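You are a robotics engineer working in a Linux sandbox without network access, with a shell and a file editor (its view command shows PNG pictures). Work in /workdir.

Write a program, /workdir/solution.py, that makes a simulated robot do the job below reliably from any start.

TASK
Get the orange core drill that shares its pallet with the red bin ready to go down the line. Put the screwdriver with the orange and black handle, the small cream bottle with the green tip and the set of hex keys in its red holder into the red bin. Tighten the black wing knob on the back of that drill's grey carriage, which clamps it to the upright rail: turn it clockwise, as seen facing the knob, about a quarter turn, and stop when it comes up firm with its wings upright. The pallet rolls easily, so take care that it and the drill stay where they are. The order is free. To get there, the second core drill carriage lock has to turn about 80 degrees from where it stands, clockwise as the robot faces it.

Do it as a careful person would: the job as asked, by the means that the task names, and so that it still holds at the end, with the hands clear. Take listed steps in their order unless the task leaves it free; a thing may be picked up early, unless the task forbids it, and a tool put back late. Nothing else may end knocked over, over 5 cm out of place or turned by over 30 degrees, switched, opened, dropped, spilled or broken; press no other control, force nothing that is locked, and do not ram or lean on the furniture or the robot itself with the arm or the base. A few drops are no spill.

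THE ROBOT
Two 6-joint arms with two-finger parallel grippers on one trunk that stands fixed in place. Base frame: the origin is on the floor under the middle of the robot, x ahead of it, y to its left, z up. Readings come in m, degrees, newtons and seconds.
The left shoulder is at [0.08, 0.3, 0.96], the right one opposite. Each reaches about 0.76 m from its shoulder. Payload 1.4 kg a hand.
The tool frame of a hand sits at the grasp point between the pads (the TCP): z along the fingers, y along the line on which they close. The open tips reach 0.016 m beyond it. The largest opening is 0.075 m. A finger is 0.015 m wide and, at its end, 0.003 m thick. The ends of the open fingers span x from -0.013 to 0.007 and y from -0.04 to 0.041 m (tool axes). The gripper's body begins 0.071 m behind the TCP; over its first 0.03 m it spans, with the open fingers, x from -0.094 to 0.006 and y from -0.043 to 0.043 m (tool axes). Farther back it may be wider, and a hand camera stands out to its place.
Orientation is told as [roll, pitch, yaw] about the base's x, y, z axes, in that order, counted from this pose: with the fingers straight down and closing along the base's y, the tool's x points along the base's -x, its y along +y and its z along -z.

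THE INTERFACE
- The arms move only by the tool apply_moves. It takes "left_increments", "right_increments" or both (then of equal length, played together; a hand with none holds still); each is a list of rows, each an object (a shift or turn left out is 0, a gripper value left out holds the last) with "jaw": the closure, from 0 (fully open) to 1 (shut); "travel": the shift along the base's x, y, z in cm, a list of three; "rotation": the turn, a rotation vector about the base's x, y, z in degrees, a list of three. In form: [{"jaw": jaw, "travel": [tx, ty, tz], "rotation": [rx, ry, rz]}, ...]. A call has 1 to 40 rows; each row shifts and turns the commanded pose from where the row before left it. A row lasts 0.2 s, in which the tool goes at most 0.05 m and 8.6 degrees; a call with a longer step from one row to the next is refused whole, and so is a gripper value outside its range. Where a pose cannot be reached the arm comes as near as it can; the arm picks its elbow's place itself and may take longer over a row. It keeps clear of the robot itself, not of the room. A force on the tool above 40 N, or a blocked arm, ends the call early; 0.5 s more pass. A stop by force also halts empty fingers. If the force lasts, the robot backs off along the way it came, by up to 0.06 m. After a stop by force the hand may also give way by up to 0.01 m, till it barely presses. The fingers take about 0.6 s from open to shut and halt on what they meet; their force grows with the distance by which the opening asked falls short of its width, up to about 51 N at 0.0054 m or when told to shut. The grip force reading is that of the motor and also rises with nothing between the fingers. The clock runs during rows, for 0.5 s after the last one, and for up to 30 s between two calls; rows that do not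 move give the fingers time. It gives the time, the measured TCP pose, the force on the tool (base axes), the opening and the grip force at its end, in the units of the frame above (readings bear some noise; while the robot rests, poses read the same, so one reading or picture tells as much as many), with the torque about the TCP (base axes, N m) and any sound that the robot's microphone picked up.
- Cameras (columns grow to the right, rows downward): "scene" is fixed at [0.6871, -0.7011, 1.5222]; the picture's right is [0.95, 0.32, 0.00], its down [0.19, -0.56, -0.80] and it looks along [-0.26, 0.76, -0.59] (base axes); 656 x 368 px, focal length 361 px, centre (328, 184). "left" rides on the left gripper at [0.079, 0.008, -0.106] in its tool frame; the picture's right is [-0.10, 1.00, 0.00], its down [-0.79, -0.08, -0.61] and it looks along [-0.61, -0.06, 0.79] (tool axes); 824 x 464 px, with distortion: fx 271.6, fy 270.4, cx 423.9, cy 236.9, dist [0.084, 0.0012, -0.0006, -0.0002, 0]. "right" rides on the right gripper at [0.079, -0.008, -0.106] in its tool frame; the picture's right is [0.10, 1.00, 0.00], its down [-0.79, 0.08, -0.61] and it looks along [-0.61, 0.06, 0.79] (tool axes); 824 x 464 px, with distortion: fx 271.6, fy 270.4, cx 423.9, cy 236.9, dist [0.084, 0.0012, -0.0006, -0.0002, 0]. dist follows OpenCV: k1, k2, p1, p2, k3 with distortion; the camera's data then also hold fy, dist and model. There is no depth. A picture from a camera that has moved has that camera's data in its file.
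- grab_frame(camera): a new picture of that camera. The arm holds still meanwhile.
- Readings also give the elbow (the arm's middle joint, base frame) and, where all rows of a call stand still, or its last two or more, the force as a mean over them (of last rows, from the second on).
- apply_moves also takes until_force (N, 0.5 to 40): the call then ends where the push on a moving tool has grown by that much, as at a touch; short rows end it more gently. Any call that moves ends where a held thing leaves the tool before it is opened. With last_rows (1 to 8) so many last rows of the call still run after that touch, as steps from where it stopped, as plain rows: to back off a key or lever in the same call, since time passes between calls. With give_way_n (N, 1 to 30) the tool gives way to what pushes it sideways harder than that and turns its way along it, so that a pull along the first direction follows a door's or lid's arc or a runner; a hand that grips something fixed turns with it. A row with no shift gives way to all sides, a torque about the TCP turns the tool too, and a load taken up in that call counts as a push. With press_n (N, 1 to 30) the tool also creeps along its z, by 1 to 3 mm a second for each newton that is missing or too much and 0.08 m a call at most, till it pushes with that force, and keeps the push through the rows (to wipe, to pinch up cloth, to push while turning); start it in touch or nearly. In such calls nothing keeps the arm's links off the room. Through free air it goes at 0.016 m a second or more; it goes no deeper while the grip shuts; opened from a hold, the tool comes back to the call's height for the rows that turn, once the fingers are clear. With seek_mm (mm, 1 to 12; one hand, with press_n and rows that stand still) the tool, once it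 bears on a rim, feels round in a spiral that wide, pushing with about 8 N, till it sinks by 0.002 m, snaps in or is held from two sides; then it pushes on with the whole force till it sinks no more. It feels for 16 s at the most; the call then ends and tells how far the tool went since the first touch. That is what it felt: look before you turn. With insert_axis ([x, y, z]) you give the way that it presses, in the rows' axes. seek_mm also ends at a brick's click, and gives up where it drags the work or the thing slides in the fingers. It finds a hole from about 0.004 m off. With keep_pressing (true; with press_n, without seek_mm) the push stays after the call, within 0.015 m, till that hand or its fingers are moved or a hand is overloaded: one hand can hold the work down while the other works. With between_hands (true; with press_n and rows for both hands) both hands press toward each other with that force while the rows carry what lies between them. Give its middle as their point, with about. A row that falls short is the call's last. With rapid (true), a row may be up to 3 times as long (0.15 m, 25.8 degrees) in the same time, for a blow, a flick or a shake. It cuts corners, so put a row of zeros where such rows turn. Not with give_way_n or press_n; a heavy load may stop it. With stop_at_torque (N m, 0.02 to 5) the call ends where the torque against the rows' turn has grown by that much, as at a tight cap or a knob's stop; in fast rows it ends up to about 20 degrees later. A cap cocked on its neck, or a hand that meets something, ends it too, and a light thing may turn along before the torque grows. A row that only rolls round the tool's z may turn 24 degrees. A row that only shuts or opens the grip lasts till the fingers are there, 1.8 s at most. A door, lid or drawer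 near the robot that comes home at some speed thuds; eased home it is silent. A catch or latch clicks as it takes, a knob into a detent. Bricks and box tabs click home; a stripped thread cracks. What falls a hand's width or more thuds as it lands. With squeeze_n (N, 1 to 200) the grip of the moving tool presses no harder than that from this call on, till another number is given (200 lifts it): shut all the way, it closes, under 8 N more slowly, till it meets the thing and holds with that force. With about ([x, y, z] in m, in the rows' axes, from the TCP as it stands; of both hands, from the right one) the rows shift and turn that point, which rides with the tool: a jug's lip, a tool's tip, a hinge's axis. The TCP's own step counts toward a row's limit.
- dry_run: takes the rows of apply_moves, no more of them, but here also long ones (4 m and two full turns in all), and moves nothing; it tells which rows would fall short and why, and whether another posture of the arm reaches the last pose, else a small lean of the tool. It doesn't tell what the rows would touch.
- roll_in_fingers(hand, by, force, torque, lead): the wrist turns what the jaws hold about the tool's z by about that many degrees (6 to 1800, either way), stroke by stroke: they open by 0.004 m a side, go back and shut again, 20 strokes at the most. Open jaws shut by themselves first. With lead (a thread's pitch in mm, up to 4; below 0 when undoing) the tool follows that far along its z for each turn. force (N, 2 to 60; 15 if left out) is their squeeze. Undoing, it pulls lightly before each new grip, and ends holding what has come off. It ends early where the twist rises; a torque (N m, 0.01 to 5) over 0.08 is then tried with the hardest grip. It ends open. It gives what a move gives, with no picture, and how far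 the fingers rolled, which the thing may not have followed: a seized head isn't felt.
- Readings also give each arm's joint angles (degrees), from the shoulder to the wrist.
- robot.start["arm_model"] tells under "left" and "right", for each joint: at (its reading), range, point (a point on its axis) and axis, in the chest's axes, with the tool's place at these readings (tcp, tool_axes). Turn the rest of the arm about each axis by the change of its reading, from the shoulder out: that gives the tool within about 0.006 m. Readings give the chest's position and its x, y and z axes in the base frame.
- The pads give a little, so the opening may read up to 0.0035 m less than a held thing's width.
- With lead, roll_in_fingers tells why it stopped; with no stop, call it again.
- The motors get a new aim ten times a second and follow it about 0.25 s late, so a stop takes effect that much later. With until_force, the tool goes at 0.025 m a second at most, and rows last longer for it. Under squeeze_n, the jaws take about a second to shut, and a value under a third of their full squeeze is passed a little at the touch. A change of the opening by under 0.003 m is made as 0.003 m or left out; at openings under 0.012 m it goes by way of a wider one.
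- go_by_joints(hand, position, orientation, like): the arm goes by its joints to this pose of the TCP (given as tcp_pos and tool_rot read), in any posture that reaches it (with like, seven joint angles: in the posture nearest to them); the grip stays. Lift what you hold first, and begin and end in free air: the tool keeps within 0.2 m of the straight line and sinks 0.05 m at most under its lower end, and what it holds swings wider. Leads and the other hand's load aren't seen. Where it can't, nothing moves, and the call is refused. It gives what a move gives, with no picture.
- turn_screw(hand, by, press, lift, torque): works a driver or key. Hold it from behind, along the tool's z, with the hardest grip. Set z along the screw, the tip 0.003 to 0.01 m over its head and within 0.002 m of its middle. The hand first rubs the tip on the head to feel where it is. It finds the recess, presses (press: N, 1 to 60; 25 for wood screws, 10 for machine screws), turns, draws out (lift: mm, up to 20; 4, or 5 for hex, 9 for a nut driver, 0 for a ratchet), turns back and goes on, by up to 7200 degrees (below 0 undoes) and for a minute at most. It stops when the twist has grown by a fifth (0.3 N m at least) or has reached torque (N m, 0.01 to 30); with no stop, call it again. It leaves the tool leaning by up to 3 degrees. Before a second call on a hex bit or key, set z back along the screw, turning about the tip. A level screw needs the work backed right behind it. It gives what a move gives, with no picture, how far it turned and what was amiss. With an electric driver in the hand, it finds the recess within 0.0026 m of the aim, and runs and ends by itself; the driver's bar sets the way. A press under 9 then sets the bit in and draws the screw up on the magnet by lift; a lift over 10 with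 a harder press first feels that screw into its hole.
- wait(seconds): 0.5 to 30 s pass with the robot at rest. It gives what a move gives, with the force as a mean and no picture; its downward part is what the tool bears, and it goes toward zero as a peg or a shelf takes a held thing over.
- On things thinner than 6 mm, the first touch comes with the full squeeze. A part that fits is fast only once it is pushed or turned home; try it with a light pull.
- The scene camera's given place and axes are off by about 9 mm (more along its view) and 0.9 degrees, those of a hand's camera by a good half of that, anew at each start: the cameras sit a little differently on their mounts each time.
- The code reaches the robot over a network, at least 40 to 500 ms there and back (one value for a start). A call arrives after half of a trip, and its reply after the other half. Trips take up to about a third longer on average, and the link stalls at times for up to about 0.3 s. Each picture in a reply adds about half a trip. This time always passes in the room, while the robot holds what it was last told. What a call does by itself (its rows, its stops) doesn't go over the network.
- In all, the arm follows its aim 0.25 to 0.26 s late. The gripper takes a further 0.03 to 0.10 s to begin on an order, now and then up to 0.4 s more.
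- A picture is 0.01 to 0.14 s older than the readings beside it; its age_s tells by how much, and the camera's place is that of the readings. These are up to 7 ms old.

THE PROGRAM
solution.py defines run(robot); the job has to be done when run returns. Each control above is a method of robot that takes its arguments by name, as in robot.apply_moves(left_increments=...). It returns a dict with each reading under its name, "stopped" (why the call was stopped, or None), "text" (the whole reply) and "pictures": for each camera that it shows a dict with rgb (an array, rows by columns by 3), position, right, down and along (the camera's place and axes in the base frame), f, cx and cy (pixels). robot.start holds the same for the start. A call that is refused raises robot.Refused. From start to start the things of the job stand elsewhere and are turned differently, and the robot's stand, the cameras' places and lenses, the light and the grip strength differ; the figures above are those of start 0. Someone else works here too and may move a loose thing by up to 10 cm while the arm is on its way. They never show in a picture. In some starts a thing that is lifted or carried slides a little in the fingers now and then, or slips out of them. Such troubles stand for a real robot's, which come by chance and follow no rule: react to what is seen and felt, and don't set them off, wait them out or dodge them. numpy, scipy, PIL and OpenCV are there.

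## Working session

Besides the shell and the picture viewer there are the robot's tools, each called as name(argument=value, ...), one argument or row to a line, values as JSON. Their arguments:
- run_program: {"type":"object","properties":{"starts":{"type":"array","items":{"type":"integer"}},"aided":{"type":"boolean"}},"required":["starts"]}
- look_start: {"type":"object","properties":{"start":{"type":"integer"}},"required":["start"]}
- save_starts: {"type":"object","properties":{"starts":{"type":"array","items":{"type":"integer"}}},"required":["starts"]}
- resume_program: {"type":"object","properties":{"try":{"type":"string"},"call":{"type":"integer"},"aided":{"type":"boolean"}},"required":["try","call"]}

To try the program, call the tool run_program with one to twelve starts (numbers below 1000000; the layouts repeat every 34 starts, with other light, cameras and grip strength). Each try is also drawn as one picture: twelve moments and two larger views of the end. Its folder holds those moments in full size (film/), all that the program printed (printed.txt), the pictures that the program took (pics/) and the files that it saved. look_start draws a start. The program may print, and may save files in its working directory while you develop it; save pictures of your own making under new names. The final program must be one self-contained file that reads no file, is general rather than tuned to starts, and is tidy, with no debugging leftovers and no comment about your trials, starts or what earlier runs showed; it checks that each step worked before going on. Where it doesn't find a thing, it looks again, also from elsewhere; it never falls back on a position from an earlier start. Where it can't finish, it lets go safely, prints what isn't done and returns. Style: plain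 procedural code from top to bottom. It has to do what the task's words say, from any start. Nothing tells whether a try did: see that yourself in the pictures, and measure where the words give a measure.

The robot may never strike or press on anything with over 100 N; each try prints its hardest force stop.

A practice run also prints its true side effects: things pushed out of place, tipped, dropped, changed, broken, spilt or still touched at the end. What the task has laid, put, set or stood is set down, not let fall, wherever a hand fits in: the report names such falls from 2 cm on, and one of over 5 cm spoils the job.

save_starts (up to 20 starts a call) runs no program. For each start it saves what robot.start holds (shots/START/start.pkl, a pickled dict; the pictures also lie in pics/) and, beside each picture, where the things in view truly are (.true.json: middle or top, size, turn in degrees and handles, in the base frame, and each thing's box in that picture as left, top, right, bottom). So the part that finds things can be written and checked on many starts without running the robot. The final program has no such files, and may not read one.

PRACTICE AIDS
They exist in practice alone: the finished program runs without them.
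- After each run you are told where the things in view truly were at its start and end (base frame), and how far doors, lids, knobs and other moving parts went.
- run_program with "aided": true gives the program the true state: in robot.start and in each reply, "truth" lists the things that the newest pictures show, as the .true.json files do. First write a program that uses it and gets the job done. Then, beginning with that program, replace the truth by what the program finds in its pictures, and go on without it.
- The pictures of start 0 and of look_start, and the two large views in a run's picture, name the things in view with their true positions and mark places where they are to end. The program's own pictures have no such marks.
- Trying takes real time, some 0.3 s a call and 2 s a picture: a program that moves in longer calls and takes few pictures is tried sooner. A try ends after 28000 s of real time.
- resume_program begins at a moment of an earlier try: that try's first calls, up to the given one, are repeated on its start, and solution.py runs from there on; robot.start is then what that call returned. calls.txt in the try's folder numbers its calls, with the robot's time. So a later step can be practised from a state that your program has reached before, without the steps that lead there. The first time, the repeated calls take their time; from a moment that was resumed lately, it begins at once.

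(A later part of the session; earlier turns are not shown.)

run_program(
  starts=[43,55,61,77,60,59,45,67,62,63,66,64],
  aided=true,
)

```text
start 43: the program ran to its end; ended at 298 s after 136 calls; force stops 0; side effects: none; picture: runs/018_start43/film.png
truly, at the start (base frame, m): hex key set middle [0.687, 0.031, 0.734], turned 87.0 degrees; parts bin middle [0.525, 0.132, 0.755], turned -164.0 degrees; threadlock bottle middle [0.674, -0.089, 0.782], turned 70.0 degrees; cross screwdriver middle [0.492, -0.226, 0.735], turned -64.0 degrees; second core drill carriage lock middle [0.704, -0.042, 1.094], turned to 90.0 degrees (shut 0.0, open 180.0)
truly, at the end (base frame, m): hex key set middle [0.497, 0.143, 0.745], turned 96.0 degrees; parts bin middle [0.525, 0.132, 0.755], turned -164.0 degrees; threadlock bottle middle [0.54, 0.173, 0.786], turned 90.0 degrees; cross screwdriver middle [0.533, 0.141, 0.739], turned 134.0 degrees; second core drill carriage lock middle [0.704, -0.042, 1.093], turned to 180.0 degrees (shut 0.0, open 180.0); third core drill carriage lock middle [0.734, 0.619, 1.09], turned to 0.0 degrees (shut 0.0, open 180.0)
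truly, parts that move: second core drill carriage lock turns from 0 (shut) to 180 (open) degrees: 90 at the start, 90 to 180 on the way, 180 at the end; second core drill feed shaft turns from 0 (shut) to 360 (open) degrees: 1.3 at the start, 1.3 to 2.5 on the way, 2.5 at the end; second core drill switch turns from -25 (shut) to 25 (open) degrees: -25 at the start, -25 to -25 on the way, -25 at the end; second core drill carriage slides from 0 (shut) to 256 (open) mm: -0.3 at the start, -0.6 to -0.3 on the way, -0.6 at the end; second core drill water valve turns from 0 (shut) to 80 (open) degrees: 0 at the start, 0 to 0.1 on the way, 0.1 at the end; second pallet turntable turns from 0 (shut) to 360 (open) degrees: -0 at the start, -0 to 0.1 on the way, 0 at the end; conveyor roller turns from 0 (shut) to 360 (open) degrees: -0 at the start, -0.6 to 0.1 on the way, -0.6 at the end; conveyor roller turns from 0 (shut) to 360 (open) degrees: -0 at the start, -0.6 to 0.1 on the way, -0.6 at the end

start 55: the program ran to its end; ended at 417 s after 172 calls; force stops 0; side effects: none; picture: runs/018_start55/film.png
truly, at the start (base frame, m): hex key set middle [0.648, -0.006, 0.734], turned -44.0 degrees; parts bin middle [0.529, 0.184, 0.755], turned -53.0 degrees; threadlock bottle middle [0.534, -0.174, 0.782], turned 115.0 degrees; cross screwdriver middle [0.58, -0.1, 0.735], turned 0.0 degrees; second core drill carriage lock middle [0.704, 0.008, 1.094], turned to 90.0 degrees (shut 0.0, open 180.0)
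truly, at the end (base frame, m): hex key set middle [0.57, 0.214, 0.746], turned -40.0 degrees; parts bin middle [0.529, 0.184, 0.755], turned -53.0 degrees; threadlock bottle middle [0.511, 0.136, 0.786], turned 100.0 degrees; cross screwdriver middle [0.533, 0.194, 0.739], turned 6.0 degrees; second core drill carriage lock middle [0.704, 0.008, 1.093], turned to 180.0 degrees (shut 0.0, open 180.0); third core drill carriage lock middle [0.734, 0.669, 1.09], turned to 0.0 degrees (shut 0.0, open 180.0)
truly, parts that move: second core drill carriage lock turns from 0 (shut) to 180 (open) degrees: 90 at the start, 90 to 180 on the way, 180 at the end; second core drill feed shaft turns from 0 (shut) to 360 (open) degrees: 1.3 at the start, 1.3 to 2.6 on the way, 2.6 at the end; second core drill switch turns from -25 (shut) to 25 (open) degrees: -25 at the start, -25 to -25 on the way, -25 at the end; second core drill carriage slides from 0 (shut) to 256 (open) mm: -0.3 at the start, -0.6 to -0.3 on the way, -0.6 at the end; second core drill water valve turns from 0 (shut) to 80 (open) degrees: 0 at the start, 0 to 0.1 on the way, 0.1 at the end; second pallet turntable turns from 0 (shut) to 360 (open) degrees: -0 at the start, -0 to -0 on the way, -0 at the end; conveyor roller turns from 0 (shut) to 360 (open) degrees: -0 at the start, -0 to -0 on the way, -0 at the end; second core drill spindle turns from 0 (shut) to 360 (open) degrees: 0 at the start, 0 to 0 on the way, -0 at the end
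Trying again: the screwdriver slipped out.

start 61: the program ran to its end; ended at 508 s after 232 calls; force stops 0; side effects: none; picture: runs/018_start61/film.png
truly, at the start (base frame, m): hex key set middle [0.557, -0.015, 0.734], turned 83.0 degrees; parts bin middle [0.538, 0.185, 0.755], turned -104.0 degrees; threadlock bottle middle [0.441, -0.124, 0.782], turned -80.0 degrees; cross screwdriver middle [0.581, -0.233, 0.735], turned 49.0 degrees; second core drill carriage lock middle [0.654, -0.042, 1.094], turned to 90.0 degrees (shut 0.0, open 180.0); conveyor roller middle [0.745, -0.265, 0.637], turned to -0.0 degrees (shut 0.0, open 360.0); conveyor roller middle [0.745, 0.362, 0.637], turned to -0.0 degrees (shut 0.0, open 360.0); conveyor roller middle [0.745, 0.235, 0.637], turned to -0.0 degrees (shut 0.0, open 360.0); conveyor roller middle [0.745, -0.39, 0.637], turned to 0.0 degrees (shut 0.0, open 360.0); core drill middle [0.77, -0.04, 1.13], turned 1.0 degrees
truly, at the end (base frame, m): hex key set middle [0.6, 0.169, 0.744], turned -107.0 degrees; parts bin middle [0.538, 0.185, 0.755], turned -104.0 degrees; threadlock bottle middle [0.515, 0.225, 0.786], turned 6.0 degrees; cross screwdriver middle [0.543, 0.182, 0.739], turned 19.0 degrees; second core drill carriage lock middle [0.654, -0.042, 1.093], turned to 180.0 degrees (shut 0.0, open 180.0); third core drill carriage lock middle [0.684, 0.619, 1.088], turned to 0.0 degrees (shut 0.0, open 180.0); core drill middle [0.8, 0.615, 1.13], turned -2.0 degrees
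truly, parts that move: second core drill carriage lock turns from 0 (shut) to 180 (open) degrees: 90 at the start, 90 to 180 on the way, 180 at the end; conveyor roller turns from 0 (shut) to 360 (open) degrees: -0 at the start, -0 to 0.3 on the way, 0.3 at the end; conveyor roller turns from 0 (shut) to 360 (open) degrees: -0 at the start, -0 to 0.1 on the way, 0.1 at the end; conveyor roller turns from 0 (shut) to 360 (open) degrees: -0 at the start, -0 to 0.3 on the way, 0.3 at the end; conveyor roller turns from 0 (shut) to 360 (open) degrees: 0 at the start, 0 to 0 on the way, 0 at the end; second core drill feed shaft turns from 0 (shut) to 360 (open) degrees: 1.3 at the start, 1.3 to 2.5 on the way, 2.5 at the end; second core drill carriage slides from 0 (shut) to 256 (open) mm: -0.3 at the start, -0.6 to -0.3 on the way, -0.6 at the end; second core drill switch turns from -25 (shut) to 25 (open) degrees: -25 at the start, -25 to -25 on the way, -25 at the end
Trying again: the hex keys slipped out.
Trying again: the hex keys slipped out.

start 77: the program ran to its end; ended at 466 s after 209 calls; force stops 1, the hardest at 40 N; side effects: none; picture: runs/018_start77/film.png
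truly, at the start (base frame, m): hex key set middle [0.687, 0.031, 0.734], turned 87.0 degrees; parts bin middle [0.525, 0.132, 0.755], turned -164.0 degrees; threadlock bottle middle [0.674, -0.089, 0.782], turned 70.0 degrees; cross screwdriver middle [0.492, -0.226, 0.735], turned -64.0 degrees; second core drill carriage lock middle [0.704, -0.042, 1.094], turned to 90.0 degrees (shut 0.0, open 180.0)
truly, at the end (base frame, m): hex key set middle [0.543, 0.089, 0.746], turned 7.0 degrees; parts bin middle [0.524, 0.132, 0.755], turned -164.0 degrees; threadlock bottle middle [0.538, 0.19, 0.786], turned 98.0 degrees; cross screwdriver middle [0.529, 0.127, 0.739], turned -46.0 degrees; second core drill carriage lock middle [0.704, -0.042, 1.093], turned to 180.0 degrees (shut 0.0, open 180.0)
truly, parts that move: second core drill carriage lock turns from 0 (shut) to 180 (open) degrees: 90 at the start, 90 to 180 on the way, 180 at the end; second core drill feed shaft turns from 0 (shut) to 360 (open) degrees: 1.3 at the start, 1.3 to 2.5 on the way, 2.5 at the end; second core drill switch turns from -25 (shut) to 25 (open) degrees: -25 at the start, -25 to -25 on the way, -25 at the end; second core drill carriage slides from 0 (shut) to 256 (open) mm: -0.3 at the start, -0.6 to -0.3 on the way, -0.6 at the end; second pallet turntable turns from 0 (shut) to 360 (open) degrees: -0 at the start, -0.1 to -0 on the way, -0.1 at the end; conveyor roller turns from 0 (shut) to 360 (open) degrees: -0 at the start, -0 to 0.5 on the way, 0.5 at the end; conveyor roller turns from 0 (shut) to 360 (open) degrees: -0 at the start, -0 to 0.5 on the way, 0.5 at the end; second core drill water valve turns from 0 (shut) to 80 (open) degrees: 0 at the start, 0 to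 0.1 on the way, 0.1 at the end
Trying again: the place of the hex keys has changed.
Trying again: the left arm was stopped.
Trying again: the hex keys slipped out.

start 60: the program ran to its end; ended at 263 s after 120 calls; force stops 0; side effects: none; picture: runs/018_start60/film.png
truly, at the start (base frame, m): hex key set middle [0.564, -0.048, 0.734], turned -107.0 degrees; parts bin middle [0.512, 0.136, 0.755], turned -170.0 degrees; threadlock bottle middle [0.666, -0.026, 0.782], turned -46.0 degrees; cross screwdriver middle [0.559, -0.218, 0.735], turned -12.0 degrees; second core drill carriage lock middle [0.704, -0.042, 1.094], turned to 90.0 degrees (shut 0.0, open 180.0)
truly, at the end (base frame, m): hex key set middle [0.509, 0.168, 0.748], turned -138.0 degrees; parts bin middle [0.512, 0.136, 0.755], turned -170.0 degrees; threadlock bottle middle [0.507, 0.09, 0.786], turned -73.0 degrees; cross screwdriver middle [0.517, 0.142, 0.739], turned 130.0 degrees; second core drill carriage lock middle [0.704, -0.042, 1.093], turned to 180.0 degrees (shut 0.0, open 180.0)
truly, parts that move: second core drill carriage lock turns from 0 (shut) to 180 (open) degrees: 90 at the start, 90 to 180 on the way, 180 at the end; second core drill feed shaft turns from 0 (shut) to 360 (open) degrees: 1.3 at the start, 1.3 to 2.3 on the way, 2.3 at the end; second core drill switch turns from -25 (shut) to 25 (open) degrees: -25 at the start, -25 to -25 on the way, -25 at the end; second core drill carriage slides from 0 (shut) to 256 (open) mm: -0.3 at the start, -0.5 to -0.3 on the way, -0.5 at the end; second core drill water valve turns from 0 (shut) to 80 (open) degrees: 0 at the start, 0 to 0 on the way, 0 at the end; second pallet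 turntable turns from 0 (shut) to 360 (open) degrees: -0 at the start, -0.1 to -0 on the way, -0.1 at the end; third core drill carriage lock turns from 0 (shut) to 180 (open) degrees: 0 at the start, 0 to 0 on the way, 0 at the end; conveyor roller turns from 0 (shut) to 360 (open) degrees: -0 at the start, -0 to -0 on the way, -0 at the end

start 59: the program ran to its end; ended at 294 s after 141 calls; force stops 0; side effects: none; picture: runs/018_start59/film.png
truly, at the start (base frame, m): hex key set middle [0.57, 0.04, 0.734], turned 0.0 degrees; parts bin middle [0.574, 0.209, 0.755], turned 34.0 degrees; threadlock bottle middle [0.471, 0.046, 0.782], turned 157.0 degrees; cross screwdriver middle [0.581, -0.205, 0.735], turned 97.0 degrees; second core drill carriage lock middle [0.704, 0.008, 1.094], turned to 90.0 degrees (shut 0.0, open 180.0)
truly, at the end (base frame, m): hex key set middle [0.611, 0.169, 0.744], turned 26.0 degrees; parts bin middle [0.574, 0.209, 0.755], turned 35.0 degrees; threadlock bottle middle [0.571, 0.267, 0.786], turned -167.0 degrees; cross screwdriver middle [0.583, 0.211, 0.739], turned -23.0 degrees; second core drill carriage lock middle [0.704, 0.008, 1.093], turned to 180.0 degrees (shut 0.0, open 180.0)
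truly, parts that move: second core drill carriage lock turns from 0 (shut) to 180 (open) degrees: 90 at the start, 90 to 180 on the way, 180 at the end; second core drill feed shaft turns from 0 (shut) to 360 (open) degrees: 1.3 at the start, 1.3 to 2.3 on the way, 2.3 at the end; second core drill switch turns from -25 (shut) to 25 (open) degrees: -25 at the start, -25 to -25 on the way, -25 at the end; second core drill carriage slides from 0 (shut) to 256 (open) mm: -0.3 at the start, -0.6 to -0.3 on the way, -0.6 at the end; second pallet turntable turns from 0 (shut) to 360 (open) degrees: -0 at the start, -0 to -0 on the way, 0 at the end; second core drill water valve turns from 0 (shut) to 80 (open) degrees: 0 at the start, 0 to 0.1 on the way, 0.1 at the end; third core drill carriage lock turns from 0 (shut) to 180 (open) degrees: 0 at the start, 0 to 0 on the way, 0 at the end; conveyor roller turns from 0 (shut) to 360 (open) degrees: -0 at the start, -0 to 0.1 on the way, 0.1 at the end

start 45: the program ran to its end; ended at 325 s after 138 calls; force stops 0; side effects: none; picture: runs/018_start45/film.png
truly, at the start (base frame, m): hex key set middle [0.64, -0.052, 0.734], turned -96.0 degrees; parts bin middle [0.559, 0.118, 0.755], turned -93.0 degrees; threadlock bottle middle [0.482, -0.044, 0.782], turned -155.0 degrees; cross screwdriver middle [0.603, -0.183, 0.735], turned -162.0 degrees; second core drill carriage lock middle [0.704, -0.042, 1.094], turned to 90.0 degrees (shut 0.0, open 180.0)
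truly, at the end (base frame, m): hex key set middle [0.527, 0.127, 0.746], turned -86.0 degrees; parts bin middle [0.559, 0.119, 0.755], turned -93.0 degrees; threadlock bottle middle [0.626, 0.143, 0.786], turned -103.0 degrees; cross screwdriver middle [0.566, 0.125, 0.739], turned 144.0 degrees; second core drill carriage lock middle [0.704, -0.042, 1.093], turned to 180.0 degrees (shut 0.0, open 180.0)
truly, parts that move: second core drill carriage lock turns from 0 (shut) to 180 (open) degrees: 90 at the start, 90 to 180 on the way, 180 at the end; second core drill feed shaft turns from 0 (shut) to 360 (open) degrees: 1.3 at the start, 1.3 to 2.5 on the way, 2.5 at the end; second core drill switch turns from -25 (shut) to 25 (open) degrees: -25 at the start, -25 to -25 on the way, -25 at the end; second core drill carriage slides from 0 (shut) to 256 (open) mm: -0.3 at the start, -0.6 to -0.3 on the way, -0.6 at the end; second pallet turntable turns from 0 (shut) to 360 (open) degrees: -0 at the start, -0.1 to -0 on the way, -0.1 at the end; third core drill carriage lock turns from 0 (shut) to 180 (open) degrees: 0 at the start, 0 to 0 on the way, 0 at the end; second core drill spindle turns from 0 (shut) to 360 (open) degrees: 0 at the start, 0 to 0 on the way, -0 at the end; conveyor roller turns from 0 (shut) to 360 (open) degrees: 0.2 at the start, 0.2 to 0.2 on the way, 0.2 at the end

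start 67: the program ran to its end; ended at 448 s after 195 calls; force stops 0; side effects: none; picture: runs/018_start67/film.png
truly, at the start (base frame, m): hex key set middle [0.568, -0.103, 0.734], turned -92.0 degrees; parts bin middle [0.592, 0.082, 0.755], turned -93.0 degrees; threadlock bottle middle [0.514, -0.083, 0.782], turned -176.0 degrees; cross screwdriver middle [0.462, -0.234, 0.735], turned 122.0 degrees; second core drill carriage lock middle [0.654, -0.092, 1.094], turned to 90.0 degrees (shut 0.0, open 180.0); core drill middle [0.77, -0.09, 1.13], turned 1.0 degrees; conveyor roller middle [0.745, -0.315, 0.637], turned to -0.0 degrees (shut 0.0, open 360.0); conveyor roller middle [0.745, 0.312, 0.637], turned to -0.0 degrees (shut 0.0, open 360.0); second pallet turntable middle [0.745, -0.11, 0.708], turned to -0.0 degrees (shut 0.0, open 360.0); conveyor roller middle [0.745, -0.19, 0.637], turned to -0.0 degrees (shut 0.0, open 360.0); conveyor roller middle [0.745, 0.185, 0.637], turned to -0.0 degrees (shut 0.0, open 360.0); conveyor roller middle [0.745, -0.44, 0.637], turned to 0.0 degrees (shut 0.0, open 360.0); conveyor roller middle [0.745, 0.437, 0.637], turned to -0.0 degrees (shut 0.0, open 360.0)
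truly, at the end (base frame, m): hex key set middle [0.56, 0.052, 0.738], turned -5.0 degrees; parts bin middle [0.592, 0.082, 0.755], turned -93.0 degrees; threadlock bottle middle [0.649, 0.095, 0.786], turned 177.0 degrees; cross screwdriver middle [0.594, 0.088, 0.739], turned -27.0 degrees; second core drill carriage lock middle [0.654, -0.092, 1.093], turned to 180.0 degrees (shut 0.0, open 180.0); third pallet turntable middle [0.745, 0.552, 0.708], turned to -0.0 degrees (shut 0.0, open 360.0)
truly, parts that move: second core drill carriage lock turns from 0 (shut) to 180 (open) degrees: 90 at the start, 90 to 180 on the way, 180 at the end; conveyor roller turns from 0 (shut) to 360 (open) degrees: -0 at the start, -0.4 to -0 on the way, -0.4 at the end; conveyor roller turns from 0 (shut) to 360 (open) degrees: -0 at the start, -0 to -0 on the way, -0 at the end; second pallet turntable turns from 0 (shut) to 360 (open) degrees: -0 at the start, -0 to 0.1 on the way, 0.1 at the end; conveyor roller turns from 0 (shut) to 360 (open) degrees: -0 at the start, -0.4 to -0 on the way, -0.4 at the end; conveyor roller turns from 0 (shut) to 360 (open) degrees: -0 at the start, -0.4 to -0 on the way, -0.4 at the end; conveyor roller turns from 0 (shut) to 360 (open) degrees: 0 at the start, 0 to 0 on the way, 0 at the end; conveyor roller turns from 0 (shut) to 360 (open) degrees: -0 at the start, -0 to -0 on the way, -0 at the end
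Trying again: the screwdriver slipped out.
Trying again: the place of the hex keys has changed.

start 62: the program ran to its end; ended at 337 s after 153 calls; force stops 0; side effects: none; picture: runs/018_start62/film.png
truly, at the start (base frame, m): hex key set middle [0.576, -0.008, 0.734], turned -173.0 degrees; parts bin middle [0.507, 0.154, 0.755], turned 93.0 degrees; threadlock bottle middle [0.45, -0.018, 0.782], turned -3.0 degrees; cross screwdriver middle [0.502, -0.176, 0.735], turned -127.0 degrees; second core drill carriage lock middle [0.654, 0.008, 1.094], turned to 90.0 degrees (shut 0.0, open 180.0); conveyor roller middle [0.745, 0.285, 0.637], turned to -0.0 degrees (shut 0.0, open 360.0); conveyor roller middle [0.745, -0.34, 0.637], turned to 0.0 degrees (shut 0.0, open 360.0); conveyor roller middle [0.745, -0.215, 0.637], turned to -0.0 degrees (shut 0.0, open 360.0); conveyor roller middle [0.745, 0.412, 0.637], turned to -0.0 degrees (shut 0.0, open 360.0); conveyor roller middle [0.745, 0.16, 0.637], turned to -0.0 degrees (shut 0.0, open 360.0)
truly, at the end (base frame, m): hex key set middle [0.481, 0.129, 0.738], turned 167.0 degrees; parts bin middle [0.507, 0.153, 0.755], turned 93.0 degrees; threadlock bottle middle [0.559, 0.185, 0.786], turned -80.0 degrees; cross screwdriver middle [0.512, 0.167, 0.739], turned 153.0 degrees; second core drill carriage lock middle [0.654, 0.007, 1.093], turned to 180.0 degrees (shut 0.0, open 180.0)
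truly, parts that move: second core drill carriage lock turns from 0 (shut) to 180 (open) degrees: 90 at the start, 90 to 180 on the way, 180 at the end; conveyor roller turns from 0 (shut) to 360 (open) degrees: -0 at the start, -2.7 to -0 on the way, -2.6 at the end; conveyor roller turns from 0 (shut) to 360 (open) degrees: 0 at the start, 0 to 0 on the way, 0 at the end; conveyor roller turns from 0 (shut) to 360 (open) degrees: -0 at the start, -2.7 to -0 on the way, -2.5 at the end; conveyor roller turns from 0 (shut) to 360 (open) degrees: -0 at the start, -0 to -0 on the way, -0 at the end; conveyor roller turns from 0 (shut) to 360 (open) degrees: -0 at the start, -2.6 to -0 on the way, -2.6 at the end; second core drill feed shaft turns from 0 (shut) to 360 (open) degrees: 1.3 at the start, 1.3 to 2.3 on the way, 2.3 at the end; second core drill carriage slides from 0 (shut) to 256 (open) mm: -0.3 at the start, -0.6 to -0.3 on the way, -0.6 at the end
Trying again: the hex keys slipped out.

start 63: the program ran to its end; ended at 323 s after 136 calls; force stops 0; side effects: none; picture: runs/018_start63/film.png
truly, at the start (base frame, m): hex key set middle [0.496, -0.025, 0.734], turned 92.0 degrees; parts bin middle [0.55, 0.232, 0.755], turned -73.0 degrees; threadlock bottle middle [0.481, -0.156, 0.782], turned 123.0 degrees; cross screwdriver middle [0.572, -0.22, 0.735], turned 98.0 degrees; second core drill carriage lock middle [0.704, 0.008, 1.094], turned to 90.0 degrees (shut 0.0, open 180.0)
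truly, at the end (base frame, m): hex key set middle [0.508, 0.219, 0.745], turned 93.0 degrees; parts bin middle [0.55, 0.232, 0.755], turned -73.0 degrees; threadlock bottle middle [0.609, 0.221, 0.786], turned 132.0 degrees; cross screwdriver middle [0.55, 0.23, 0.739], turned -131.0 degrees; second core drill carriage lock middle [0.704, 0.008, 1.093], turned to 180.0 degrees (shut 0.0, open 180.0)
truly, parts that move: second core drill carriage lock turns from 0 (shut) to 180 (open) degrees: 90 at the start, 90 to 180 on the way, 180 at the end; second core drill feed shaft turns from 0 (shut) to 360 (open) degrees: 1.3 at the start, 1.3 to 2.5 on the way, 2.5 at the end; second core drill switch turns from -25 (shut) to 25 (open) degrees: -25 at the start, -25 to -25 on the way, -25 at the end; second core drill carriage slides from 0 (shut) to 256 (open) mm: -0.3 at the start, -0.6 to -0.3 on the way, -0.6 at the end; second core drill water valve turns from 0 (shut) to 80 (open) degrees: 0 at the start, 0 to 0.1 on the way, 0.1 at the end; second pallet turntable turns from 0 (shut) to 360 (open) degrees: -0 at the start, -0 to -0 on the way, 0 at the end; conveyor roller turns from 0 (shut) to 360 (open) degrees: -0 at the start, -0 to -0 on the way, -0 at the end; second core drill spindle turns from 0 (shut) to 360 (open) degrees: 0 at the start, 0 to 0 on the way, 0 at the end

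start 66: the program ran to its end; ended at 363 s after 151 calls; force stops 0; side effects: none; picture: runs/018_start66/film.png
truly, at the start (base frame, m): hex key set middle [0.6, -0.054, 0.734], turned 156.0 degrees; parts bin middle [0.505, 0.119, 0.755], turned -79.0 degrees; threadlock bottle middle [0.438, -0.095, 0.782], turned -11.0 degrees; cross screwdriver middle [0.54, -0.187, 0.735], turned 174.0 degrees; second core drill carriage lock middle [0.654, -0.042, 1.094], turned to 90.0 degrees (shut 0.0, open 180.0); conveyor roller middle [0.745, -0.265, 0.637], turned to -0.0 degrees (shut 0.0, open 360.0); conveyor roller middle [0.745, 0.362, 0.637], turned to -0.0 degrees (shut 0.0, open 360.0); conveyor roller middle [0.745, 0.235, 0.637], turned to -0.0 degrees (shut 0.0, open 360.0); conveyor roller middle [0.745, -0.39, 0.637], turned to 0.0 degrees (shut 0.0, open 360.0); core drill middle [0.77, -0.04, 1.13], turned 1.0 degrees
truly, at the end (base frame, m): hex key set middle [0.457, 0.109, 0.745], turned 88.0 degrees; parts bin middle [0.505, 0.119, 0.755], turned -79.0 degrees; threadlock bottle middle [0.515, 0.086, 0.786], turned -29.0 degrees; cross screwdriver middle [0.508, 0.13, 0.739], turned 161.0 degrees; second core drill carriage lock middle [0.654, -0.042, 1.093], turned to 180.0 degrees (shut 0.0, open 180.0)
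truly, parts that move: second core drill carriage lock turns from 0 (shut) to 180 (open) degrees: 90 at the start, 90 to 180 on the way, 180 at the end; conveyor roller turns from 0 (shut) to 360 (open) degrees: -0 at the start, -0 to 0.1 on the way, -0 at the end; conveyor roller turns from 0 (shut) to 360 (open) degrees: -0 at the start, -0 to -0 on the way, -0 at the end; conveyor roller turns from 0 (shut) to 360 (open) degrees: -0 at the start, -0 to 0.1 on the way, -0 at the end; conveyor roller turns from 0 (shut) to 360 (open) degrees: 0 at the start, 0 to 0 on the way, 0 at the end; second core drill feed shaft turns from 0 (shut) to 360 (open) degrees: 1.3 at the start, 1.3 to 2.3 on the way, 2.3 at the end; second core drill switch turns from -25 (shut) to 25 (open) degrees: -25 at the start, -25 to -25 on the way, -25 at the end; second core drill carriage slides from 0 (shut) to 256 (open) mm: -0.3 at the start, -0.6 to -0.3 on the way, -0.6 at the end
Trying again: the bottle slipped out.

start 64: the program ran to its end; ended at 311 s after 133 calls; force stops 0; side effects: none; picture: runs/018_start64/film.png
truly, at the start (base frame, m): hex key set middle [0.596, -0.075, 0.734], turned -5.0 degrees; parts bin middle [0.516, 0.05, 0.755], turned -96.0 degrees; threadlock bottle middle [0.503, -0.094, 0.782], turned -112.0 degrees; cross screwdriver middle [0.546, -0.286, 0.735], turned 48.0 degrees; second core drill carriage lock middle [0.704, -0.092, 1.094], turned to 90.0 degrees (shut 0.0, open 180.0)
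truly, at the end (base frame, m): hex key set middle [0.559, 0.049, 0.746], turned 50.0 degrees; parts bin middle [0.516, 0.05, 0.755], turned -96.0 degrees; threadlock bottle middle [0.469, 0.024, 0.786], turned 163.0 degrees; cross screwdriver middle [0.515, 0.048, 0.739], turned -39.0 degrees; second core drill carriage lock middle [0.704, -0.092, 1.093], turned to 180.0 degrees (shut 0.0, open 180.0); third core drill carriage lock middle [0.734, 0.569, 1.09], turned to 0.0 degrees (shut 0.0, open 180.0)
truly, parts that move: second core drill carriage lock turns from 0 (shut) to 180 (open) degrees: 90 at the start, 90 to 180 on the way, 180 at the end; second core drill feed shaft turns from 0 (shut) to 360 (open) degrees: 1.3 at the start, 1.3 to 2.3 on the way, 2.3 at the end; second core drill switch turns from -25 (shut) to 25 (open) degrees: -25 at the start, -25 to -25 on the way, -25 at the end; second core drill carriage slides from 0 (shut) to 256 (open) mm: -0.3 at the start, -0.5 to -0.3 on the way, -0.5 at the end; conveyor roller turns from 0 (shut) to 360 (open) degrees: -0 at the start, -0.2 to -0 on the way, -0.2 at the end; conveyor roller turns from 0 (shut) to 360 (open) degrees: -0 at the start, -0.2 to -0 on the way, -0.2 at the end; third core drill carriage lock turns from 0 (shut) to 180 (open) degrees: 0 at the start, 0 to 0 on the way, 0 at the end; second pallet turntable turns from 0 (shut) to 360 (open) degrees: -0 at the start, -0 to -0 on the way, -0 at the end
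```

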